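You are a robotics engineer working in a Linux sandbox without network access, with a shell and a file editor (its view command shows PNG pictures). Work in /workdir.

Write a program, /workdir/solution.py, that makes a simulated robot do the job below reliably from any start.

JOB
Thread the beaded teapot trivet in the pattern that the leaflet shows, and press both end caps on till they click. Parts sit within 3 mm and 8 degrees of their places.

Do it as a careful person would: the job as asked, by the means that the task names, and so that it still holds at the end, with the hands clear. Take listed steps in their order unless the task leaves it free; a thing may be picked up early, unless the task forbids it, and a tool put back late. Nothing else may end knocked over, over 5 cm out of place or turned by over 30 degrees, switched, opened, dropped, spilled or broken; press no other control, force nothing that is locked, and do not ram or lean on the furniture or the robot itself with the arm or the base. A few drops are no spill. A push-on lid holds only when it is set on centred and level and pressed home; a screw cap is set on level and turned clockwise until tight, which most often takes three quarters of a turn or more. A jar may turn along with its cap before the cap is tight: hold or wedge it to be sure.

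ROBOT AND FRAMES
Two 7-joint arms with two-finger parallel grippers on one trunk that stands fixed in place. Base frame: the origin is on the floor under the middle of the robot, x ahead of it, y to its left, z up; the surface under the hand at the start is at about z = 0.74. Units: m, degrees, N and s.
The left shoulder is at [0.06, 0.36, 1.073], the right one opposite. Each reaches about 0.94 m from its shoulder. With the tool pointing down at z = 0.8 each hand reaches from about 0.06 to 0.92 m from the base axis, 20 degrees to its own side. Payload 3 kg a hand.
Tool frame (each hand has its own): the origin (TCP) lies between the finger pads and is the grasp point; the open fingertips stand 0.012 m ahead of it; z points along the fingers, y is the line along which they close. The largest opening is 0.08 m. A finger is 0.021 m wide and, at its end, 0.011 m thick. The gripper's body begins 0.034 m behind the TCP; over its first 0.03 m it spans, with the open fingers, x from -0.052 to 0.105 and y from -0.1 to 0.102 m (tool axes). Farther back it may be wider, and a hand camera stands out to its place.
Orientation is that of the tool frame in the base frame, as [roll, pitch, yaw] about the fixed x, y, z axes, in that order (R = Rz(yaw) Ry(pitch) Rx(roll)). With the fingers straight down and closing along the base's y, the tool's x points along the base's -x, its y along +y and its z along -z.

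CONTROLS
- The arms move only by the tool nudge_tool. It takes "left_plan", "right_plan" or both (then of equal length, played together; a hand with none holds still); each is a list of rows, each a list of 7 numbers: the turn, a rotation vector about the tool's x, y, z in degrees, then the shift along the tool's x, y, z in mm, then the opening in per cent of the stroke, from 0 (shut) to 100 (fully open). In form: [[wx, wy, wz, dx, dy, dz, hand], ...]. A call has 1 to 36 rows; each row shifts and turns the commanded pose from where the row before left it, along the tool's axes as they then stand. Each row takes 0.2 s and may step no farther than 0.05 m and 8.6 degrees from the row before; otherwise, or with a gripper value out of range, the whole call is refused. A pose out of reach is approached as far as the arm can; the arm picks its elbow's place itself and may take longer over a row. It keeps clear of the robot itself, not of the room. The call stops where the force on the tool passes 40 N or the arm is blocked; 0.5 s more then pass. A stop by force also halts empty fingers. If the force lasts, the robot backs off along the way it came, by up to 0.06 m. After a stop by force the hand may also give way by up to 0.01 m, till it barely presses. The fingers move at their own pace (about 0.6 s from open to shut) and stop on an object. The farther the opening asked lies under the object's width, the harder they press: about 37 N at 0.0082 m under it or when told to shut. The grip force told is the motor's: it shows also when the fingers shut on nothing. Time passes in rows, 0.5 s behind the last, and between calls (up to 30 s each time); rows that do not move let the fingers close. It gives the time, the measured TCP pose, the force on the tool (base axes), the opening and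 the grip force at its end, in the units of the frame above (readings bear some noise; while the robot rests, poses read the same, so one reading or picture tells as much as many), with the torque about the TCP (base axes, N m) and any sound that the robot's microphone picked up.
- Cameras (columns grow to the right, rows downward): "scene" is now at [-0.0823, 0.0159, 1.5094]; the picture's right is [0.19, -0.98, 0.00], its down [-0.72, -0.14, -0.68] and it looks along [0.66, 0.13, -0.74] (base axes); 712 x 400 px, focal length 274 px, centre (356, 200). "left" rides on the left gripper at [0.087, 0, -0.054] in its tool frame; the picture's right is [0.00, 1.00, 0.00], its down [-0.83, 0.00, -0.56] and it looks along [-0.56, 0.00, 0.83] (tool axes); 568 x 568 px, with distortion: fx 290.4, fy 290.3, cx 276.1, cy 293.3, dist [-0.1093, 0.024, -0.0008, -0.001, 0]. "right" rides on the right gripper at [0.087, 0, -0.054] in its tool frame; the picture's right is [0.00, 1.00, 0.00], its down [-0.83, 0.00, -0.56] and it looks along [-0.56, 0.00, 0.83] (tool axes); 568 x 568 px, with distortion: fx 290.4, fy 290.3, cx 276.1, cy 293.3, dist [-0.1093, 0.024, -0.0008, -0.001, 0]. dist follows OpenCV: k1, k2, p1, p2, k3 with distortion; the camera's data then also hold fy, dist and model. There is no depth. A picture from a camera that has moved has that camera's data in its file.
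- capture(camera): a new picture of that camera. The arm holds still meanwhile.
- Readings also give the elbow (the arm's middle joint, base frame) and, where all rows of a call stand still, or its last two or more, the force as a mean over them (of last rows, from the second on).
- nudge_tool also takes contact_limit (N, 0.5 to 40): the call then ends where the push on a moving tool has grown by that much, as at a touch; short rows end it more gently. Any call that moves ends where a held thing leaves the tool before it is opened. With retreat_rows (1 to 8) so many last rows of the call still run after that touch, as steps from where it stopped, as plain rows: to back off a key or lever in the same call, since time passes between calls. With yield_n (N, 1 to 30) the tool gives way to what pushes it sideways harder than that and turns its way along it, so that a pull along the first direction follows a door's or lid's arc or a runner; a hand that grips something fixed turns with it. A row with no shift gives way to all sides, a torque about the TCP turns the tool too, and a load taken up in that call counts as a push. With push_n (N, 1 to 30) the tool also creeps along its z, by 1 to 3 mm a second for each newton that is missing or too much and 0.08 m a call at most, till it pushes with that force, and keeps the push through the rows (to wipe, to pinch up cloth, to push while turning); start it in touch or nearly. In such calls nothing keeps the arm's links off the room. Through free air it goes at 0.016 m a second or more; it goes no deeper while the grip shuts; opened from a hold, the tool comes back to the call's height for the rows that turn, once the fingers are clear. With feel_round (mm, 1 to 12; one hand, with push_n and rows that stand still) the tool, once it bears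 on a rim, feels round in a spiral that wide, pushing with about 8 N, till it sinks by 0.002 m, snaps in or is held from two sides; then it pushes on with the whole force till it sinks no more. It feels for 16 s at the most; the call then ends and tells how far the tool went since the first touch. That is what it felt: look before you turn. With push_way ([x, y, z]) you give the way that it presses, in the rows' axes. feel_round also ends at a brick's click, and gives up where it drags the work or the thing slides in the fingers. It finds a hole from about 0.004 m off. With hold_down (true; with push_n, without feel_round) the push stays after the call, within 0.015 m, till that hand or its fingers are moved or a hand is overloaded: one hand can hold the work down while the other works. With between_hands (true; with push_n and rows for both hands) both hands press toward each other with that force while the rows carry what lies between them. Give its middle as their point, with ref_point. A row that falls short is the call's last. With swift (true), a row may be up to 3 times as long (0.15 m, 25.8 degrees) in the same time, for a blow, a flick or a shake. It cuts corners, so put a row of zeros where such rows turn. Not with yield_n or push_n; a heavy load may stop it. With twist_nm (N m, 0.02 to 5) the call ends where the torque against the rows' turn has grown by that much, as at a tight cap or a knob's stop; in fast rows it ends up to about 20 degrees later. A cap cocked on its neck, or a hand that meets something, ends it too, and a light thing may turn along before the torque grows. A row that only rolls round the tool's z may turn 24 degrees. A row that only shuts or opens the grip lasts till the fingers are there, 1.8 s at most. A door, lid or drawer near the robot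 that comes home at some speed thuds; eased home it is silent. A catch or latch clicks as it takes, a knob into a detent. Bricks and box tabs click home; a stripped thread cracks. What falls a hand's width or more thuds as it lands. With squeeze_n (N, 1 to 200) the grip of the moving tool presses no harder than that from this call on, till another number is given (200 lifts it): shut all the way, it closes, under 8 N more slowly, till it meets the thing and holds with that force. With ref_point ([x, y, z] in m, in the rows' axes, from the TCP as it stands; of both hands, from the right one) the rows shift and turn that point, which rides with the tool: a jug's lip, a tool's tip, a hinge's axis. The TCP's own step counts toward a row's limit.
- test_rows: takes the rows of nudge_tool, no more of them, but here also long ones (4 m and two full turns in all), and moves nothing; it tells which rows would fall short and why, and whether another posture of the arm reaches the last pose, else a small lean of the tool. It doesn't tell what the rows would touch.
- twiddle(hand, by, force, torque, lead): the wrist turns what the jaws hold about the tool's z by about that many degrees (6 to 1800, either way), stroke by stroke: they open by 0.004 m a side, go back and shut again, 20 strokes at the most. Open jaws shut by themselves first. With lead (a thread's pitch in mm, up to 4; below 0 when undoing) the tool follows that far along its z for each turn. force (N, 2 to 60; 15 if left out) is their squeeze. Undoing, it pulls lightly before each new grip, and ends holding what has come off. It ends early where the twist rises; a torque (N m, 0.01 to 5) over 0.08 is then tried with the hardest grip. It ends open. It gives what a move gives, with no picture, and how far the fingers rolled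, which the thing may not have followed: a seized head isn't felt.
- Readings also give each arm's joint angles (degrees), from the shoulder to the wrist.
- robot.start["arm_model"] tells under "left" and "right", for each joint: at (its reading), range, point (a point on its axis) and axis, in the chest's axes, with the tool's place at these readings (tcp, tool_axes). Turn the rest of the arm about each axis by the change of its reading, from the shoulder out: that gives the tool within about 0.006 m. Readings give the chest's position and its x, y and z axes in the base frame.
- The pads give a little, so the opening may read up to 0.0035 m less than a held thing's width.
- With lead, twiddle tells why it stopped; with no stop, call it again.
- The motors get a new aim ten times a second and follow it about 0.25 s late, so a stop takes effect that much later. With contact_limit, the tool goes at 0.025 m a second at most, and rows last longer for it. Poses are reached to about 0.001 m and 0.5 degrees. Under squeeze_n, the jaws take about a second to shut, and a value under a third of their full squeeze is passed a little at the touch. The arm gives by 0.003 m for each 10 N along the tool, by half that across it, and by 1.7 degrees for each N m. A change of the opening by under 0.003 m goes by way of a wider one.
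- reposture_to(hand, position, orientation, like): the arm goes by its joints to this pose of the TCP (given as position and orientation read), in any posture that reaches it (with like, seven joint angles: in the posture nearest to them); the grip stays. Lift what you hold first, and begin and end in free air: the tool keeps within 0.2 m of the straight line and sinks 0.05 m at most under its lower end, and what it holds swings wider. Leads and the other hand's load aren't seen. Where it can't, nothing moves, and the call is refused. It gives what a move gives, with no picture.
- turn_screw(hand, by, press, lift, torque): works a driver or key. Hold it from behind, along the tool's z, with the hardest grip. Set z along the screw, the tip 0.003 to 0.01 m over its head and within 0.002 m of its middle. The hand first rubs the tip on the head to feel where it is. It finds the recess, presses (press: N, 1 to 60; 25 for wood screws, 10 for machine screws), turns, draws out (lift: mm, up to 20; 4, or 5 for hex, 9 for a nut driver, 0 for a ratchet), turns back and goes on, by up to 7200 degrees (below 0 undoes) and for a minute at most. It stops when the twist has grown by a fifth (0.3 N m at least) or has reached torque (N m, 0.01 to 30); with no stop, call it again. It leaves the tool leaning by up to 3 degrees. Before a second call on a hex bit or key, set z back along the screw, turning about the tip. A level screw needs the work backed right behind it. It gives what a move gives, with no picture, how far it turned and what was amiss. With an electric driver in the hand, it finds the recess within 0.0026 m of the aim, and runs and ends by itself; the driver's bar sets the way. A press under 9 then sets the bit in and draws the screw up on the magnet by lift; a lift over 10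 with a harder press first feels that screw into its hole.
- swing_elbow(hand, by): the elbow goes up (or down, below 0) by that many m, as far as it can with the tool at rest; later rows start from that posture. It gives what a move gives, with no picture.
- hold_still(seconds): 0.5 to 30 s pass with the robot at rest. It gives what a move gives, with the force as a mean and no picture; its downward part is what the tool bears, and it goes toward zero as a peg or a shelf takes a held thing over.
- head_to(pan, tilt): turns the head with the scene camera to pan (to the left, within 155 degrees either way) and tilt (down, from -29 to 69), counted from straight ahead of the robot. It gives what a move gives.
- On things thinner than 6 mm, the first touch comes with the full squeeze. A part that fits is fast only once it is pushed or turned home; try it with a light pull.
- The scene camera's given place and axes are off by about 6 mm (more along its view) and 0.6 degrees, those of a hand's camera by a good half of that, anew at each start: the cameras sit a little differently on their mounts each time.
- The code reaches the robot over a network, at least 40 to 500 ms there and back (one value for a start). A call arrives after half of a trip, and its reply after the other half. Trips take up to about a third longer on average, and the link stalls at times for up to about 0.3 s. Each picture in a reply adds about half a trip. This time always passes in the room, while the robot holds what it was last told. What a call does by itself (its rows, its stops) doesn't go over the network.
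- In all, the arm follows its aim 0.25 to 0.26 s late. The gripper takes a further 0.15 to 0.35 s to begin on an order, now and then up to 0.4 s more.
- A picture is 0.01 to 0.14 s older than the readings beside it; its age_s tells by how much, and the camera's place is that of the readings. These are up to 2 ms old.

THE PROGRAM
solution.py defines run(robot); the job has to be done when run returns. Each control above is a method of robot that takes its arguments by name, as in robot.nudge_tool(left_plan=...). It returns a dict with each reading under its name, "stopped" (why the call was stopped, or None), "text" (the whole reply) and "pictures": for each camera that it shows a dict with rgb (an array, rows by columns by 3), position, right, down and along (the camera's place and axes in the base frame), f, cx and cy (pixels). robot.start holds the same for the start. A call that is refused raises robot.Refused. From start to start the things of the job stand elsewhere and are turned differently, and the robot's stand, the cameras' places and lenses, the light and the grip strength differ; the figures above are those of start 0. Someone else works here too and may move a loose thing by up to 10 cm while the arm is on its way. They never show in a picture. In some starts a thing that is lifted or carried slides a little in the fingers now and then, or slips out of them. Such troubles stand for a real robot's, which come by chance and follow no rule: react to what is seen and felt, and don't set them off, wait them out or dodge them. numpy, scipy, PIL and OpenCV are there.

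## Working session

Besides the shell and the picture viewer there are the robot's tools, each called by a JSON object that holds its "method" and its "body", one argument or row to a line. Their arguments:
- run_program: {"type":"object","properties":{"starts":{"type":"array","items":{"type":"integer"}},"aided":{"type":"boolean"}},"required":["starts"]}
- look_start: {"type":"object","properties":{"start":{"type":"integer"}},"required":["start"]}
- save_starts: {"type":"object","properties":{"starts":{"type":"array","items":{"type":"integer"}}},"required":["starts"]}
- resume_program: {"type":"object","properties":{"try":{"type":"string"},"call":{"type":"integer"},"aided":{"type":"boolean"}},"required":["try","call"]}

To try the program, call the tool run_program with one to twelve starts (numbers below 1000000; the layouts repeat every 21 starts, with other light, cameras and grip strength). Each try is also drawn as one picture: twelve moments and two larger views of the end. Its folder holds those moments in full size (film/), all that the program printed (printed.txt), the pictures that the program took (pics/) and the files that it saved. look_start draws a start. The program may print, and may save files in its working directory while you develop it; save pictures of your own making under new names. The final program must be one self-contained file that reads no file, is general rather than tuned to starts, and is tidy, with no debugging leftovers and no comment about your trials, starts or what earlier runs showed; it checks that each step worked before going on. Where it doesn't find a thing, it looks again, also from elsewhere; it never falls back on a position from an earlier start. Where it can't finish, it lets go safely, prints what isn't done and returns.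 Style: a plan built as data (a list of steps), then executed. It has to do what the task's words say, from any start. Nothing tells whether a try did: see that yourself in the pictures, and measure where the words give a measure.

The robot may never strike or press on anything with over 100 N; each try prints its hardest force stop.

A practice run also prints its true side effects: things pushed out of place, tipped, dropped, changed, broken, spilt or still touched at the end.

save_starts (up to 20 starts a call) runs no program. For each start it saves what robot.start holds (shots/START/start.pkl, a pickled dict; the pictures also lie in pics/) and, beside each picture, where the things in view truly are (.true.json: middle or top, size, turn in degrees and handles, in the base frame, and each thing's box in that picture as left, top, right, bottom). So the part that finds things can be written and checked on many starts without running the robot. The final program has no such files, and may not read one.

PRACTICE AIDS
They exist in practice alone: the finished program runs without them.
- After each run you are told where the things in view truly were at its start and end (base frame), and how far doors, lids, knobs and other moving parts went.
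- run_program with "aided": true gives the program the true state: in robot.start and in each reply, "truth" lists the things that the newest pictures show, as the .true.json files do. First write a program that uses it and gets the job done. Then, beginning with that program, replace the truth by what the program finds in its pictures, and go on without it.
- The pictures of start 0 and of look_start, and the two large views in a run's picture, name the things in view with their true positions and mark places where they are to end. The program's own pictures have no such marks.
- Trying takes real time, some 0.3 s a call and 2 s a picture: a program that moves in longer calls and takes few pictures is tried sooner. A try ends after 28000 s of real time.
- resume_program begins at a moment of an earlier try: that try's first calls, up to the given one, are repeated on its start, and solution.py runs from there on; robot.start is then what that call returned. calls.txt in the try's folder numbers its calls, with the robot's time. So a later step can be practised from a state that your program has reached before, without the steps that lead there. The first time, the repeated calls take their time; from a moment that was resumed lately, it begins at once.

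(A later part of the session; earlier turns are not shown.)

View /tmp/a.png

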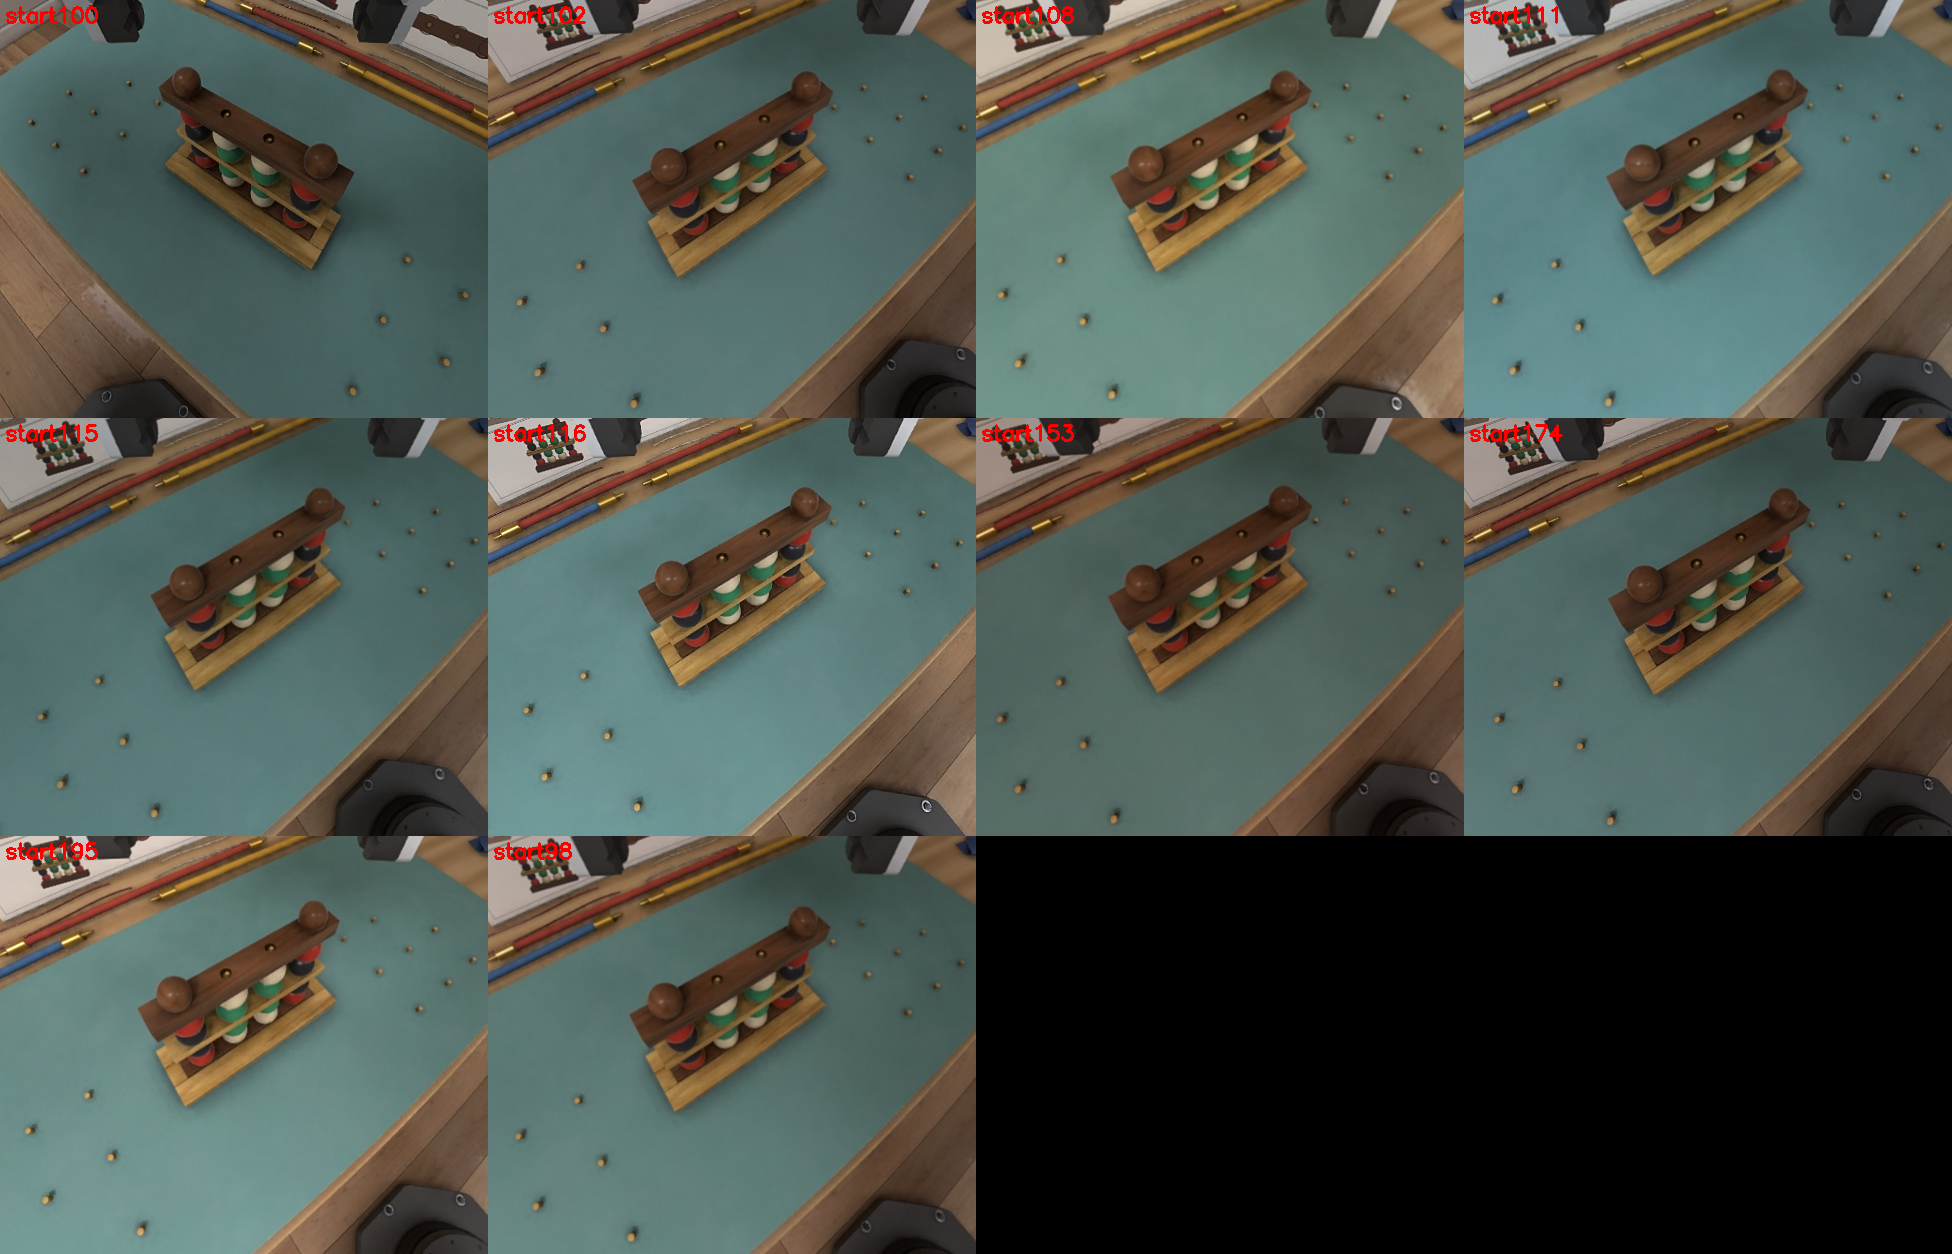

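```bash
cd /workdir && rm -rf dev/src_v10 && cp -r src dev/src_v10 && python3 dev/final.py && python3 -c "import solution" && grep -n "#" solution.py | grep -v -- "# -----" | cut -c1-190; grep -n "print\|open(\|import \|truth" solution.py; sed -n '/^def find_round_parts/,/^# ----/p' solution.py
```

```text
unused globals []
shadows in plane_grid {'x', 'y'}
shadows in locate {'side'}
shadows in bar_axes {'side'}
shadows in bar_end_heights {'side'}
shadows in best_stop {'y'}
shadows in choose_lane {'y'}
shadows in routes {'y'}
shadows in pixels {'x', 'y'}
shadows in sweep {'x', 'y'}
attributes never read set()
2349 lines; longest 120
42:# The cords behind the board, to be left alone: the stretch that has each colour, and the length with the brass tips.
55:                        (5.8, 8.2), (3.7, 9.3), (1.3, 9.8)]) / 1000  # radius and height
61:# What stands on the board, and the leaflet behind it, measured from the board's middle.
67:# The leaflet, from the bottom up: a part and its rod, counted from the left; a bar goes on all four.
610:                    continue  # the other bar
612:                    continue  # a dark line, not a row of holes
728:GENTLE, FIRM = 3, 200  # squeezes; a round part that slips from a hard squeeze shoots away
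753:        self.standoff = standoff - np.clip(standoff, -READING_ERROR, READING_ERROR)  # of the camera's given place
973:    seen_in: object = None  # the name of the last view that showed it
1250:YAWS = np.arange(-200.0, 111.0, 10.0)  # of the left hand; the right hand's are their mirror image
1253:FINGER_SPARES = ((0.014, 0.0), (0.007, 0.5))  # how much wider than a part the fingers open, and the cost
1258:# The wrist as rounded slabs: whether one turns with the hand, from where to where it runs along the arm and
1259:# along the wrist's hinge (toward the robot's middle), and half its thickness.
1672:        if tilt > 20:  # it has to be turned further, so the hand needs room to lean
1757:# Views of one half of the board: x and y from its middle, yaw, pitch and distance (for the left hand).
1774:        self.held = None  # the part in the hand, in the tool frame
1777:        self.offered = None  # the last step whose part was lowered to the rods
2332:        except (Trouble, job.robot.Refused, ValueError) as problem:  # a fit with no solution raises ValueError
6:from contextlib import suppress
7:from copy import copy
8:from dataclasses import dataclass, field
9:from itertools import combinations, islice, product
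10:from uuid import uuid4
12:import cv2
13:import numpy as np
14:from scipy.optimize import least_squares
15:from scipy.spatial import KDTree
16:from scipy.spatial.transform import Rotation
2344:            print(f"Not done: could not {name}, nor any later step: {trouble}.")
2348:        print("The trivet is threaded and both end caps are on.")
def find_round_parts(view, board, taken, kinds=ROUND_KINDS):
    """All beads and caps that one picture shows.  `taken` tells of places where none can lie."""
    grid = search_grid(view, board, 0.0025)
    grid[:, 2] = resting_height(RED, board, grid)
    found = []
    for kind in kinds:
        places = grid[view.sample(cv2.GaussianBlur(likeness(view.tints, kind), (0, 0), 4), grid) > 0.2]
        places = places[view.sees(places) & ~taken(places)]
        for place in peaks(places, blob_score(view, kind, places), 0.3, 0.016):
            sighting = fit_outline(view, kind, place)
            if abs(sighting.distance / np.linalg.norm(place - view.place) - 1) < 0.12 and sighting.is_clear():
                found.append(sighting)
    return found


def locate(kind, evidence, board):
    """Where the lines of sight meet, drawn toward the height at which the part would rest."""
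    guess = on_plane(evidence[-1].place, evidence[-1].ray, BOARD_Z + 0.006)
    rows, values = [UP / 0.0015], [resting_height(kind, board, guess) / 0.0015]
    for seen in evidence:
        for side in across(seen.ray):
            rows.append(side / (0.002 * seen.distance))
            values.append(rows[-1] @ seen.place)
        rows.append(seen.ray / (0.04 * seen.distance))
        values.append(rows[-1] @ (seen.place + seen.ray * seen.distance))
    return np.linalg.lstsq(np.array(rows), np.array(values), rcond=None)[0]


def hole_showing(kind, centre, view, ways):
    """For a hole that opens in each of these ways: how well the camera would see it, and how dark it is there."""
    depth, radius = (0.0078, 0.003) if kind is CAP else (0.0106, HOLE_RADIUS)
    mouths = centre + depth * ways
    rims = circle(ways, 12) * radius
    inner, outer = (view.sample(view.tints[..., 2], mouths[:, None] + rims * k) for k in (0.6, 1.55))
    facing = np.clip(dot(ways, unit(view.place - mouths)) - 0.2, 0, 0.5)
    weight = facing * view.sees(mouths) * 0.2 / np.linalg.norm(centre - view.place)
    return weight, np.sort(outer - inner, axis=1)[:, :8].mean(1)


def bead_axis(kind, centre, views):
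    """A bead's axis, and how well its hole shows."""
    showings = [hole_showing(kind, centre, view, sign * WAYS) for view in views for sign in (-1, 1)]
    weights, contrasts = np.swapaxes(showings, 0, 1)
    score = np.sum(weights * contrasts, axis=0) / (weights.sum(0) + 0.2)
    weight = np.maximum(score - 0.8 * score.max(), 0) * (WAYS @ WAYS[score.argmax()] > 0.95)
    axis = unit(weight @ WAYS + 1e-9 * WAYS[score.argmax()])
    return axis * np.sign(axis[2]), score.max()


def outline_misfit(view, centre, axes):
    """How badly a cap's outline against the board fits each of these axes."""
    count = 40
    angle = np.arange(count) * 2 * np.pi / count
    ring, radii = circle(unit(centre - view.place), count), np.arange(0.005, 0.0145, 0.0001)
    points = centre + ring[:, None] * radii[:, None]
    red = view.sample(view.tints[..., 0], points)
    inner, outer = np.median(red[:, :20]), red[:, -12:].mean(1, keepdims=True)
    share = np.maximum.accumulate(((red - outer) / np.maximum(inner - outer, 0.05))[:, ::-1], axis=1)
    seen = radii[0] + np.clip(3 * share - 1, 0, 1).sum(1) * 0.0001
    clear = (inner - outer[:, 0] > 0.4) & (np.abs(outer[:, 0]) < 0.2) & view.sees(points[:, -1])
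    cosines = (axes @ ring.T)[..., None]
    extent = (cosines * CAP_PROFILE[:, 1] + np.sqrt(np.maximum(1 - cosines ** 2, 0)) * CAP_PROFILE[:, 0]).max(-1)
    expected = (extent[:, None] / np.maximum(np.cos(angle[:, None] - angle), 0.01)).min(-1)
    design = np.column_stack([np.ones(count), np.cos(angle), np.sin(angle)]) * clear[:, None]
    misses = (seen - expected) * clear
    return np.log1p(((misses - misses @ design @ np.linalg.pinv(design)) / 0.0002) ** 2).sum(1)


def cap_axis(centre, views):
    """A cap's axis from its hole to its dome, and how much better that fits the pictures than upright does."""
    axes = np.vstack([UP, WAYS[WAYS[:, 2] < 0.75][::2]])
    misfit = np.zeros(len(axes))
    for view in views:
        middle = view.place + (ray := fit_outline(view, CAP, centre).ray) * (ray @ (centre - view.place))
        weight, contrast = hole_showing(CAP, middle, view, -axes)
        misfit += outline_misfit(view, middle, axes) + 40 * weight * (0.25 - np.clip(contrast, 0, 0.8))
    return axes[misfit.argmin()], misfit[0] - misfit.min()


def calibrate(sightings, board):
    """How a hand's camera sits on its mount, from beads on the board seen from several sides."""
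    places, pairs = [], []
    for sighting in sightings:
        place = on_plane(sighting.view.place, sighting.ray, BOARD_Z + sighting.kind.height / 2)
        if sighting.kind is CAP or not on_board(board, place, 0.01):
            continue
        same = [i for i, (kind, p) in enumerate(places) if kind is sighting.kind and np.linalg.norm(p - place) < 0.022]
        if not same:
            places.append((sighting.kind, place))
        pairs.append((same[0] if same else len(places) - 1, sighting))
    if len(pairs) - len(places) < 8:
        return None
    index = np.array([i for i, _ in pairs])
    axes = np.array([s.view.given_axes for _, s in pairs])
    origins = np.array([s.view.given_place for _, s in pairs])
    rays = np.array([s.local_ray for _, s in pairs])
    guess = np.array([place for _, place in places])

    def misses(values):
        mount, points = values[:6], guess + values[6:].reshape(-1, 3)
        local = np.einsum("nij,ni->nj", axes, points[index] - origins) - mount[3:]
        angles = np.cross(unit(local @ Rotation.from_rotvec(mount[:3]).as_matrix()), rays)
        return np.concatenate([angles.ravel() / 0.0008, values[8::3] / 0.0003, mount / 0.02])

    rough = least_squares(misses, np.zeros(6 + guess.size), loss="soft_l1", x_scale=1e-3).x
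    return least_squares(misses, rough, loss="cauchy", x_scale=1e-3).x[:6]


# ---------------------------------------------------------------- seeing the rods, the bars and the cords
```

{"method": "run_program", "body": {
  "starts": [120,121,122,123,124,125,126,127,128,129]
}}

```text
start 120: the program ran to its end; ended at 1088 s after 427 calls; force stops 0; side effects: none; picture: runs/042_start120/film.png
truly, at the start (base frame, m): large red bead middle [0.579, 0.171, 0.763], turned -135.0 degrees; large cream bead middle [0.538, -0.007, 0.763], turned 65.0 degrees; large cream bead middle [0.665, 0.047, 0.763], turned 128.0 degrees; large red bead middle [0.575, 0.262, 0.763], turned -3.0 degrees; large black bead middle [0.529, -0.123, 0.763], turned -90.0 degrees; large green bead middle [0.632, 0.474, 0.763], turned 89.0 degrees; large green bead middle [0.566, -0.166, 0.763], turned -172.0 degrees; large black bead middle [0.54, 0.087, 0.763], turned -180.0 degrees; large black bead middle [0.678, 0.422, 0.763], turned 150.0 degrees; large green bead middle [0.572, 0.457, 0.763], turned 80.0 degrees; large green bead middle [0.582, 0.218, 0.763], turned -26.0 degrees; large black bead middle [0.618, 0.363, 0.763], turned 135.0 degrees; large red bead middle [0.861, -0.025, 0.763], turned -51.0 degrees; large cream bead middle [0.68, 0.479, 0.763], turned 67.0 degrees; large cream bead middle [0.77, 0.43, 0.763], turned -29.0 degrees; large red bead middle [0.64, -0.14, 0.763], turned -92.0 degrees
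truly, at the end (base frame, m): large red bead middle [0.654, 0.209, 0.854], turned 140.0 degrees; large cream bead middle [0.654, 0.137, 0.779], turned 25.0 degrees; large cream bead middle [0.655, 0.172, 0.779], turned 122.0 degrees; large red bead middle [0.655, 0.102, 0.779], turned -12.0 degrees; large black bead middle [0.655, 0.101, 0.833], turned -120.0 degrees; large green bead middle [0.655, 0.137, 0.833], turned 115.0 degrees; large green bead middle [0.656, 0.173, 0.833], turned -172.0 degrees; large black bead middle [0.655, 0.21, 0.801], turned 180.0 degrees; large black bead middle [0.655, 0.209, 0.833], turned 149.0 degrees; large green bead middle [0.655, 0.136, 0.801], turned 80.0 degrees; large green bead middle [0.655, 0.173, 0.801], turned -76.0 degrees; large black bead middle [0.655, 0.1, 0.801], turned 144.0 degrees; large red bead middle [0.655, 0.208, 0.779], turned -55.0 degrees; large cream bead middle [0.655, 0.137, 0.854], turned 71.0 degrees; large cream bead middle [0.655, 0.173, 0.854], turned -34.0 degrees; large red bead middle [0.655, 0.101, 0.854], turned -112.0 degrees
The trivet is threaded and both end caps are on.

start 121: the program ran to its end; ended at 2005 s after 642 calls; force stops 0; side effects: none; picture: runs/042_start121/film.png
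truly, at the start (base frame, m): large red bead middle [0.561, -0.278, 0.763], turned 40.0 degrees; large cream bead middle [0.695, -0.227, 0.763], turned 25.0 degrees; large cream bead middle [0.469, -0.307, 0.763], turned 107.0 degrees; large red bead middle [0.765, 0.181, 0.763], turned 8.0 degrees; large black bead middle [0.573, -0.093, 0.763], turned -124.0 degrees; large green bead middle [0.625, 0.393, 0.763], turned -87.0 degrees; large green bead middle [0.637, -0.218, 0.763], turned -128.0 degrees; large black bead middle [0.629, -0.269, 0.763], turned -107.0 degrees; large black bead middle [0.486, 0.283, 0.763], turned -165.0 degrees; large green bead middle [0.707, 0.165, 0.763], turned -148.0 degrees; large green bead middle [0.828, 0.121, 0.752], turned 90.0 degrees; large black bead middle [0.519, 0.129, 0.763], turned 80.0 degrees; large red bead middle [0.763, -0.061, 0.763], turned 17.0 degrees; large cream bead middle [0.613, 0.344, 0.763], turned -116.0 degrees; large cream bead middle [0.695, 0.293, 0.763], turned -112.0 degrees; large red bead middle [0.701, -0.14, 0.763], turned 40.0 degrees
truly, at the end (base frame, m): large red bead middle [0.605, 0.002, 0.854], turned 110.0 degrees; large cream bead middle [0.605, 0.073, 0.854], turned 22.0 degrees; large cream bead middle [0.606, 0.037, 0.854], turned 108.0 degrees; large red bead middle [0.605, 0.11, 0.779], turned -13.0 degrees; large black bead middle [0.605, 0.109, 0.833], turned -133.0 degrees; large green bead middle [0.605, 0.073, 0.833], turned -89.0 degrees; large green bead middle [0.606, 0.074, 0.801], turned -128.0 degrees; large black bead middle [0.605, 0.002, 0.833], turned -101.0 degrees; large black bead middle [0.605, 0.001, 0.801], turned 165.0 degrees; large green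 bead middle [0.604, 0.038, 0.801], turned -135.0 degrees; large green bead middle [0.606, 0.038, 0.833], turned 147.0 degrees; large black bead middle [0.605, 0.11, 0.801], turned 34.0 degrees; large red bead middle [0.605, 0.003, 0.779], turned 16.0 degrees; large cream bead middle [0.606, 0.038, 0.779], turned -102.0 degrees; large cream bead middle [0.605, 0.074, 0.779], turned -111.0 degrees; large red bead middle [0.605, 0.11, 0.854], turned 45.0 degrees
The trivet is threaded and both end caps are on.

start 122: the program ran to its end; ended at 1526 s after 593 calls; force stops 0; side effects: none; picture: runs/042_start122/film.png
truly, at the start (base frame, m): large red bead middle [0.646, -0.224, 0.763], turned -139.0 degrees; large cream bead middle [0.804, -0.015, 0.763], turned -152.0 degrees; large cream bead middle [0.717, -0.26, 0.763], turned -110.0 degrees; large red bead middle [0.821, 0.315, 0.763], turned -65.0 degrees; large black bead middle [0.58, -0.246, 0.763], turned -1.0 degrees; large green bead middle [0.56, 0.387, 0.763], turned -165.0 degrees; large green bead middle [0.662, -0.172, 0.763], turned 75.0 degrees; large black bead middle [0.715, -0.188, 0.763], turned 57.0 degrees; large black bead middle [0.662, 0.232, 0.763], turned -140.0 degrees; large green bead middle [0.815, 0.39, 0.763], turned -154.0 degrees; large green bead middle [0.631, 0.41, 0.763], turned -155.0 degrees; large black bead middle [0.708, 0.464, 0.763], turned 175.0 degrees; large red bead middle [0.805, 0.072, 0.763], turned -37.0 degrees; large cream bead middle [0.601, 0.281, 0.763], turned 18.0 degrees; large cream bead middle [0.757, 0.417, 0.763], turned 35.0 degrees; large red bead middle [0.895, -0.065, 0.763], turned -121.0 degrees
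truly, at the end (base frame, m): large red bead middle [0.706, 0.05, 0.854], turned -136.0 degrees; large cream bead middle [0.706, 0.122, 0.779], turned -149.0 degrees; large cream bead middle [0.705, 0.086, 0.854], turned -73.0 degrees; large red bead middle [0.705, 0.158, 0.854], turned -106.0 degrees; large black bead middle [0.705, 0.159, 0.833], turned 43.0 degrees; large green bead middle [0.705, 0.122, 0.833], turned -165.0 degrees; large green bead middle [0.706, 0.086, 0.833], turned 93.0 degrees; large black bead middle [0.705, 0.051, 0.833], turned 89.0 degrees; large black bead middle [0.706, 0.158, 0.801], turned 167.0 degrees; large green bead middle [0.704, 0.122, 0.801], turned -155.0 degrees; large green bead middle [0.705, 0.087, 0.801], turned -155.0 degrees; large black bead middle [0.706, 0.05, 0.801], turned 175.0 degrees; large red bead middle [0.705, 0.158, 0.779], turned -13.0 degrees; large cream bead middle [0.705, 0.087, 0.779], turned -22.0 degrees; large cream bead middle [0.705, 0.123, 0.854], turned 35.0 degrees; large red bead middle [0.706, 0.051, 0.779], turned -166.0 degrees
The trivet is threaded and both end caps are on.

start 123: the program ran to its end; ended at 1182 s after 441 calls; force stops 0; side effects: none; picture: runs/042_start123/film.png
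truly, at the start (base frame, m): large red bead middle [0.881, 0.087, 0.752], turned 93.0 degrees; large cream bead middle [0.682, 0.089, 0.763], turned 63.0 degrees; large cream bead middle [0.585, 0.164, 0.763], turned -74.0 degrees; large red bead middle [0.594, 0.427, 0.763], turned -157.0 degrees; large black bead middle [0.765, 0.117, 0.763], turned -12.0 degrees; large green bead middle [0.594, 0.545, 0.763], turned 129.0 degrees; large green bead middle [0.645, -0.002, 0.763], turned 56.0 degrees; large black bead middle [0.557, 0.002, 0.763], turned -4.0 degrees; large black bead middle [0.712, 0.465, 0.763], turned -15.0 degrees; large green bead middle [0.659, 0.431, 0.763], turned -144.0 degrees; large green bead middle [0.532, 0.279, 0.763], turned 133.0 degrees; large black bead middle [0.854, 0.364, 0.763], turned 172.0 degrees; large red bead middle [0.527, -0.167, 0.763], turned 158.0 degrees; large cream bead middle [0.782, 0.437, 0.763], turned 38.0 degrees; large cream bead middle [0.507, 0.411, 0.763], turned 67.0 degrees; large red bead middle [0.543, 0.118, 0.763], turned 10.0 degrees
truly, at the end (base frame, m): large red bead middle [0.654, 0.259, 0.854], turned 176.0 degrees; large cream bead middle [0.656, 0.223, 0.779], turned 64.0 degrees; large cream bead middle [0.656, 0.187, 0.779], turned -164.0 degrees; large red bead middle [0.655, 0.152, 0.779], turned -117.0 degrees; large black bead middle [0.655, 0.259, 0.801], turned 11.0 degrees; large green bead middle [0.655, 0.187, 0.833], turned 130.0 degrees; large green bead middle [0.655, 0.188, 0.801], turned 76.0 degrees; large black bead middle [0.655, 0.152, 0.801], turned -4.0 degrees; large black bead middle [0.654, 0.259, 0.833], turned -15.0 degrees; large green bead middle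 [0.656, 0.223, 0.833], turned 174.0 degrees; large green bead middle [0.655, 0.223, 0.801], turned 137.0 degrees; large black bead middle [0.655, 0.151, 0.833], turned 171.0 degrees; large red bead middle [0.655, 0.151, 0.854], turned 159.0 degrees; large cream bead middle [0.655, 0.188, 0.854], turned 37.0 degrees; large cream bead middle [0.656, 0.223, 0.854], turned 67.0 degrees; large red bead middle [0.656, 0.259, 0.779], turned 19.0 degrees
The trivet is threaded and both end caps are on.

start 124: the program ran to its end; ended at 1370 s after 489 calls; force stops 0; side effects: none; picture: runs/042_start124/film.png
truly, at the start (base frame, m): large red bead middle [0.678, -0.053, 0.763], turned 34.0 degrees; large cream bead middle [0.52, -0.31, 0.763], turned 70.0 degrees; large cream bead middle [0.724, -0.228, 0.763], turned -96.0 degrees; large red bead middle [0.533, 0.417, 0.763], turned 109.0 degrees; large black bead middle [0.667, -0.289, 0.763], turned -60.0 degrees; large green bead middle [0.635, 0.268, 0.763], turned -141.0 degrees; large green bead middle [0.832, -0.054, 0.763], turned -15.0 degrees; large black bead middle [0.678, -0.136, 0.763], turned -147.0 degrees; large black bead middle [0.836, 0.152, 0.763], turned -37.0 degrees; large green bead middle [0.623, 0.378, 0.763], turned 97.0 degrees; large green bead middle [0.806, 0.199, 0.763], turned -10.0 degrees; large black bead middle [0.731, 0.337, 0.763], turned -67.0 degrees; large red bead middle [0.769, -0.043, 0.763], turned -84.0 degrees; large cream bead middle [0.738, 0.125, 0.763], turned 48.0 degrees; large cream bead middle [0.819, 0.091, 0.763], turned 96.0 degrees; large red bead middle [0.513, -0.167, 0.763], turned -125.0 degrees
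truly, at the end (base frame, m): large red bead middle [0.655, 0.109, 0.779], turned 41.0 degrees; large cream bead middle [0.655, 0.037, 0.854], turned 72.0 degrees; large cream bead middle [0.655, 0.074, 0.854], turned -97.0 degrees; large red bead middle [0.655, 0.001, 0.854], turned 109.0 degrees; large black bead middle [0.655, 0.002, 0.833], turned -62.0 degrees; large green bead middle [0.655, 0.073, 0.833], turned -165.0 degrees; large green bead middle [0.655, 0.072, 0.801], turned -26.0 degrees; large black bead middle [0.655, 0.109, 0.801], turned -139.0 degrees; large black bead middle [0.655, 0.002, 0.801], turned -32.0 degrees; large green bead middle [0.656, 0.038, 0.833], turned 97.0 degrees; large green bead middle [0.655, 0.037, 0.801], turned -11.0 degrees; large black bead middle [0.654, 0.109, 0.833], turned -70.0 degrees; large red bead middle [0.655, 0.001, 0.779], turned -84.0 degrees; large cream bead middle [0.655, 0.073, 0.779], turned 88.0 degrees; large cream bead middle [0.655, 0.038, 0.779], turned 89.0 degrees; large red bead middle [0.654, 0.11, 0.854], turned -128.0 degrees
The trivet is threaded and both end caps are on.

start 125: the program ran to its end; ended at 1528 s after 573 calls; force stops 0; side effects: none; picture: runs/042_start125/film.png
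truly, at the start (base frame, m): large red bead middle [0.597, 0.008, 0.763], turned -139.0 degrees; large cream bead middle [0.689, -0.077, 0.763], turned 100.0 degrees; large cream bead middle [0.693, -0.263, 0.763], turned -158.0 degrees; large red bead middle [0.844, 0.357, 0.763], turned -98.0 degrees; large black bead middle [0.608, -0.1, 0.763], turned -25.0 degrees; large green bead middle [0.737, 0.442, 0.763], turned -129.0 degrees; large green bead middle [0.62, 0.074, 0.763], turned -106.0 degrees; large black bead middle [0.558, -0.174, 0.763], turned 152.0 degrees; large black bead middle [0.638, 0.181, 0.763], turned 136.0 degrees; large green bead middle [0.8, 0.23, 0.763], turned 65.0 degrees; large green bead middle [0.875, 0.255, 0.763], turned 148.0 degrees; large black bead middle [0.692, 0.293, 0.763], turned -26.0 degrees; large red bead middle [0.731, -0.178, 0.763], turned 145.0 degrees; large cream bead middle [0.589, 0.14, 0.763], turned 7.0 degrees; large cream bead middle [0.69, 0.363, 0.763], turned -5.0 degrees; large red bead middle [0.568, 0.083, 0.763], turned -113.0 degrees
truly, at the end (base frame, m): large red bead middle [0.705, 0.158, 0.779], turned -130.0 degrees; large cream bead middle [0.705, 0.087, 0.779], turned 90.0 degrees; large cream bead middle [0.705, 0.087, 0.854], turned -155.0 degrees; large red bead middle [0.706, 0.159, 0.854], turned -98.0 degrees; large black bead middle [0.705, 0.05, 0.801], turned -26.0 degrees; large green bead middle [0.706, 0.087, 0.833], turned -130.0 degrees; large green bead middle [0.706, 0.123, 0.801], turned 174.0 degrees; large black bead middle [0.706, 0.159, 0.833], turned 152.0 degrees; large black bead middle [0.706, 0.159, 0.801], turned 86.0 degrees; large green bead middle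 [0.705, 0.123, 0.833], turned 66.0 degrees; large green bead middle [0.705, 0.086, 0.801], turned 167.0 degrees; large black bead middle [0.705, 0.051, 0.833], turned -27.0 degrees; large red bead middle [0.704, 0.051, 0.854], turned 135.0 degrees; large cream bead middle [0.706, 0.122, 0.779], turned 7.0 degrees; large cream bead middle [0.705, 0.122, 0.854], turned -45.0 degrees; large red bead middle [0.705, 0.051, 0.779], turned -133.0 degrees
The trivet is threaded and both end caps are on.

start 126: the program ran to its end; ended at 1409 s after 551 calls; force stops 0; side effects: none; picture: runs/042_start126/film.png
truly, at the start (base frame, m): large red bead middle [0.803, -0.02, 0.763], turned 3.0 degrees; large cream bead middle [0.822, -0.098, 0.763], turned 24.0 degrees; large cream bead middle [0.725, -0.019, 0.763], turned 94.0 degrees; large red bead middle [0.55, 0.198, 0.763], turned -131.0 degrees; large black bead middle [0.549, -0.025, 0.763], turned -174.0 degrees; large green bead middle [0.547, 0.121, 0.763], turned 129.0 degrees; large green bead middle [0.702, -0.077, 0.763], turned 80.0 degrees; large black bead middle [0.552, -0.157, 0.763], turned -24.0 degrees; large black bead middle [0.654, 0.459, 0.763], turned 112.0 degrees; large green bead middle [0.857, 0.312, 0.763], turned -44.0 degrees; large green bead middle [0.626, 0.509, 0.763], turned 163.0 degrees; large black bead middle [0.673, 0.387, 0.763], turned 71.0 degrees; large red bead middle [0.552, -0.074, 0.763], turned -139.0 degrees; large cream bead middle [0.522, 0.265, 0.763], turned -96.0 degrees; large cream bead middle [0.551, 0.393, 0.763], turned 155.0 degrees; large red bead middle [0.759, -0.114, 0.763], turned 21.0 degrees
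truly, at the end (base frame, m): large red bead middle [0.655, 0.209, 0.779], turned -91.0 degrees; large cream bead middle [0.656, 0.173, 0.779], turned 68.0 degrees; large cream bead middle [0.655, 0.174, 0.854], turned 78.0 degrees; large red bead middle [0.655, 0.102, 0.779], turned -171.0 degrees; large black bead middle [0.655, 0.21, 0.801], turned -147.0 degrees; large green bead middle [0.655, 0.174, 0.801], turned 169.0 degrees; large green bead middle [0.655, 0.173, 0.833], turned 39.0 degrees; large black bead middle [0.655, 0.101, 0.833], turned -25.0 degrees; large black bead middle [0.656, 0.209, 0.833], turned 111.0 degrees; large green bead middle [0.655, 0.138, 0.801], turned -43.0 degrees; large green bead middle [0.655, 0.138, 0.833], turned 163.0 degrees; large black bead middle [0.656, 0.101, 0.801], turned 31.0 degrees; large red bead middle [0.655, 0.209, 0.854], turned -91.0 degrees; large cream bead middle [0.656, 0.137, 0.779], turned -95.0 degrees; large cream bead middle [0.655, 0.137, 0.854], turned 173.0 degrees; large red bead middle [0.655, 0.102, 0.854], turned 19.0 degrees
The trivet is threaded and both end caps are on.

start 127: the program ran to its end; ended at 1355 s after 528 calls; force stops 0; side effects: none; picture: runs/042_start127/film.png
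truly, at the start (base frame, m): large red bead middle [0.781, -0.02, 0.763], turned 13.0 degrees; large cream bead middle [0.557, -0.092, 0.763], turned -4.0 degrees; large cream bead middle [0.689, 0.006, 0.763], turned 106.0 degrees; large red bead middle [0.657, 0.475, 0.763], turned 93.0 degrees; large black bead middle [0.702, -0.053, 0.763], turned -63.0 degrees; large green bead middle [0.731, 0.357, 0.763], turned 81.0 degrees; large green bead middle [0.562, -0.202, 0.763], turned -157.0 degrees; large black bead middle [0.647, 0.08, 0.763], turned 21.0 degrees; large black bead middle [0.615, 0.189, 0.763], turned 117.0 degrees; large green bead middle [0.605, 0.514, 0.763], turned -118.0 degrees; large green bead middle [0.599, 0.307, 0.763], turned 116.0 degrees; large black bead middle [0.721, 0.508, 0.763], turned -28.0 degrees; large red bead middle [0.682, -0.204, 0.763], turned -149.0 degrees; large cream bead middle [0.888, 0.354, 0.763], turned -176.0 degrees; large cream bead middle [0.753, 0.424, 0.763], turned -12.0 degrees; large red bead middle [0.775, -0.107, 0.763], turned 124.0 degrees
truly, at the end (base frame, m): large red bead middle [0.704, 0.21, 0.779], turned 21.0 degrees; large cream bead middle [0.706, 0.138, 0.854], turned -5.0 degrees; large cream bead middle [0.706, 0.173, 0.779], turned 136.0 degrees; large red bead middle [0.706, 0.102, 0.779], turned 93.0 degrees; large black bead middle [0.705, 0.209, 0.833], turned -11.0 degrees; large green bead middle [0.706, 0.173, 0.801], turned 81.0 degrees; large green bead middle [0.705, 0.137, 0.833], turned -155.0 degrees; large black bead middle [0.704, 0.209, 0.801], turned 77.0 degrees; large black bead middle [0.705, 0.101, 0.801], turned 56.0 degrees; large green bead middle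 [0.706, 0.174, 0.833], turned -118.0 degrees; large green bead middle [0.705, 0.137, 0.801], turned 135.0 degrees; large black bead middle [0.706, 0.101, 0.833], turned -28.0 degrees; large red bead middle [0.705, 0.102, 0.854], turned -149.0 degrees; large cream bead middle [0.704, 0.138, 0.779], turned -179.0 degrees; large cream bead middle [0.705, 0.173, 0.854], turned -12.0 degrees; large red bead middle [0.705, 0.209, 0.854], turned -20.0 degrees
The trivet is threaded and both end caps are on.

start 128: the program ran to its end; ended at 1630 s after 570 calls; force stops 0; side effects: none; picture: runs/042_start128/film.png
truly, at the start (base frame, m): large red bead middle [0.577, -0.172, 0.763], turned -63.0 degrees; large cream bead middle [0.527, 0.092, 0.763], turned -89.0 degrees; large cream bead middle [0.756, 0.025, 0.763], turned 140.0 degrees; large red bead middle [0.728, 0.422, 0.763], turned 23.0 degrees; large black bead middle [0.689, -0.174, 0.763], turned -160.0 degrees; large green bead middle [0.789, 0.423, 0.763], turned -15.0 degrees; large green bead middle [0.721, -0.125, 0.763], turned -18.0 degrees; large black bead middle [0.558, -0.086, 0.763], turned 84.0 degrees; large black bead middle [0.662, 0.485, 0.763], turned 16.0 degrees; large green bead middle [0.668, 0.315, 0.763], turned 85.0 degrees; large green bead middle [0.702, 0.223, 0.763], turned 125.0 degrees; large black bead middle [0.65, 0.271, 0.763], turned -25.0 degrees; large red bead middle [0.795, -0.07, 0.763], turned 93.0 degrees; large cream bead middle [0.528, 0.336, 0.763], turned -96.0 degrees; large cream bead middle [0.735, 0.279, 0.763], turned 157.0 degrees; large red bead middle [0.61, -0.09, 0.763], turned -83.0 degrees
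truly, at the end (base frame, m): large red bead middle [0.655, 0.208, 0.854], turned -125.0 degrees; large cream bead middle [0.655, 0.172, 0.854], turned -88.0 degrees; large cream bead middle [0.654, 0.137, 0.779], turned 140.0 degrees; large red bead middle [0.654, 0.208, 0.779], turned 32.0 degrees; large black bead middle [0.655, 0.101, 0.833], turned -162.0 degrees; large green bead middle [0.655, 0.173, 0.833], turned -15.0 degrees; large green bead middle [0.655, 0.137, 0.833], turned -18.0 degrees; large black bead middle [0.655, 0.101, 0.801], turned 86.0 degrees; large black bead middle [0.655, 0.208, 0.833], turned 13.0 degrees; large green bead middle [0.655, 0.136, 0.801], turned 135.0 degrees; large green bead middle [0.655, 0.173, 0.801], turned 122.0 degrees; large black bead middle [0.656, 0.208, 0.801], turned 8.0 degrees; large red bead middle [0.655, 0.101, 0.854], turned 88.0 degrees; large cream bead middle [0.655, 0.136, 0.854], turned -107.0 degrees; large cream bead middle [0.655, 0.173, 0.779], turned 157.0 degrees; large red bead middle [0.656, 0.101, 0.779], turned -41.0 degrees
The trivet is threaded and both end caps are on.

start 129: the program ran to its end; ended at 1854 s after 707 calls; force stops 0; side effects: none; picture: runs/042_start129/film.png
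truly, at the start (base frame, m): large red bead middle [0.656, -0.187, 0.763], turned 65.0 degrees; large cream bead middle [0.679, -0.323, 0.763], turned 42.0 degrees; large cream bead middle [0.749, -0.234, 0.763], turned 28.0 degrees; large red bead middle [0.787, 0.206, 0.763], turned -103.0 degrees; large black bead middle [0.839, -0.214, 0.763], turned 75.0 degrees; large green bead middle [0.665, 0.329, 0.763], turned 107.0 degrees; large green bead middle [0.65, -0.27, 0.763], turned 21.0 degrees; large black bead middle [0.531, -0.27, 0.763], turned -180.0 degrees; large black bead middle [0.562, 0.315, 0.763], turned -16.0 degrees; large green bead middle [0.715, 0.301, 0.763], turned -52.0 degrees; large green bead middle [0.659, 0.38, 0.763], turned -89.0 degrees; large black bead middle [0.786, 0.11, 0.763], turned 12.0 degrees; large red bead middle [0.764, -0.28, 0.763], turned -106.0 degrees; large cream bead middle [0.512, 0.278, 0.763], turned -116.0 degrees; large cream bead middle [0.697, 0.094, 0.763], turned -30.0 degrees; large red bead middle [0.536, -0.196, 0.763], turned 150.0 degrees
truly, at the end (base frame, m): large red bead middle [0.655, -0.049, 0.854], turned 169.0 degrees; large cream bead middle [0.654, -0.012, 0.854], turned 43.0 degrees; large cream bead middle [0.654, -0.012, 0.779], turned 29.0 degrees; large red bead middle [0.655, 0.059, 0.855], turned -105.0 degrees; large black bead middle [0.656, 0.059, 0.801], turned 117.0 degrees; large green bead middle [0.655, 0.024, 0.833], turned 107.0 degrees; large green bead middle [0.656, 0.023, 0.801], turned 63.0 degrees; large black bead middle [0.655, 0.059, 0.833], turned 150.0 degrees; large black bead middle [0.655, -0.048, 0.833], turned 25.0 degrees; large green bead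 middle [0.654, -0.012, 0.801], turned -44.0 degrees; large green bead middle [0.655, -0.012, 0.833], turned 44.0 degrees; large black bead middle [0.655, -0.048, 0.801], turned 16.0 degrees; large red bead middle [0.656, -0.048, 0.779], turned -106.0 degrees; large cream bead middle [0.655, 0.023, 0.854], turned -115.0 degrees; large cream bead middle [0.655, 0.023, 0.779], turned 14.0 degrees; large red bead middle [0.654, 0.059, 0.779], turned 149.0 degrees
The trivet is threaded and both end caps are on.
```

```bash
cd /workdir && ls runs | tail -15 && cat dev/ends.py && python3 dev/ends.py 'runs/042*' && ls -la solution.py && wc -l solution.py
```

```text
041_start116
041_start153
041_start174
041_start195
041_start98
042_start120
042_start121
042_start122
042_start123
042_start124
042_start125
042_start126
042_start127
042_start128
042_start129
import sys,glob,os,re,cv2,numpy as np
ims=[]
for run in sorted(glob.glob(sys.argv[1])):
    f=sorted(glob.glob(run+'/pics/*.png'),key=lambda f:int(os.path.basename(f).split('_')[0]))[-1]
    im=cv2.imread(f); im=cv2.rotate(im,cv2.ROTATE_180)[150:568,40:528]
    im=np.ascontiguousarray(im); cv2.putText(im,run.split('_')[1],(5,22),0,0.7,(0,0,255),2); ims.append(im)
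while len(ims)%4: ims.append(np.zeros_like(ims[0]))
cv2.imwrite('/tmp/a.png',np.vstack([np.hstack(ims[i:i+4]) for i in range(0,len(ims),4)]))
-rw-r--r-- 1 agent agent 115908 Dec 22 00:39 solution.py
2349 solution.py
```

```bash
cd /workdir && for d in runs/042_start*/; do echo "== $d"; wc -l < $d/calls.txt; grep -i -o -E "snap[a-z]*|click[a-z]*|thud[a-z]*|left the tool|slip[a-z]*" $d/calls.txt | sort | uniq -c; cat $d/printed.txt | tail -5; done; ls runs/042_start120; head -30 runs/042_start120/calls.txt | cut -c1-250
```

```text
== runs/042_start120/
427
The trivet is threaded and both end caps are on.
== runs/042_start121/
642
The trivet is threaded and both end caps are on.
== runs/042_start122/
593
The trivet is threaded and both end caps are on.
== runs/042_start123/
441
The trivet is threaded and both end caps are on.
== runs/042_start124/
489
The trivet is threaded and both end caps are on.
== runs/042_start125/
573
The trivet is threaded and both end caps are on.
== runs/042_start126/
551
The trivet is threaded and both end caps are on.
== runs/042_start127/
528
The trivet is threaded and both end caps are on.
== runs/042_start128/
570
The trivet is threaded and both end caps are on.
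== runs/042_start129/
707
The trivet is threaded and both end caps are on.
calls.txt
film
film.png
pics
printed.txt
solution.py
1 2.2 s nudge_tool
2 4.4 s nudge_tool
3 4.5 s capture
4 8.2 s nudge_tool
5 8.4 s capture
6 11.7 s nudge_tool
7 11.8 s capture
8 19.1 s nudge_tool
9 19.2 s capture
10 22.6 s nudge_tool
11 22.6 s capture
12 24.9 s nudge_tool
13 25.1 s capture
14 32.1 s nudge_tool
15 35.0 s nudge_tool
16 35.1 s capture
17 38.8 s nudge_tool
18 38.9 s capture
19 42.2 s nudge_tool
20 42.3 s capture
21 49.7 s nudge_tool
22 49.8 s capture
23 53.1 s nudge_tool
24 53.2 s capture
25 55.5 s nudge_tool
26 55.6 s capture
27 62.8 s nudge_tool
28 62.9 s capture
29 66.6 s nudge_tool
30 66.7 s capture
```

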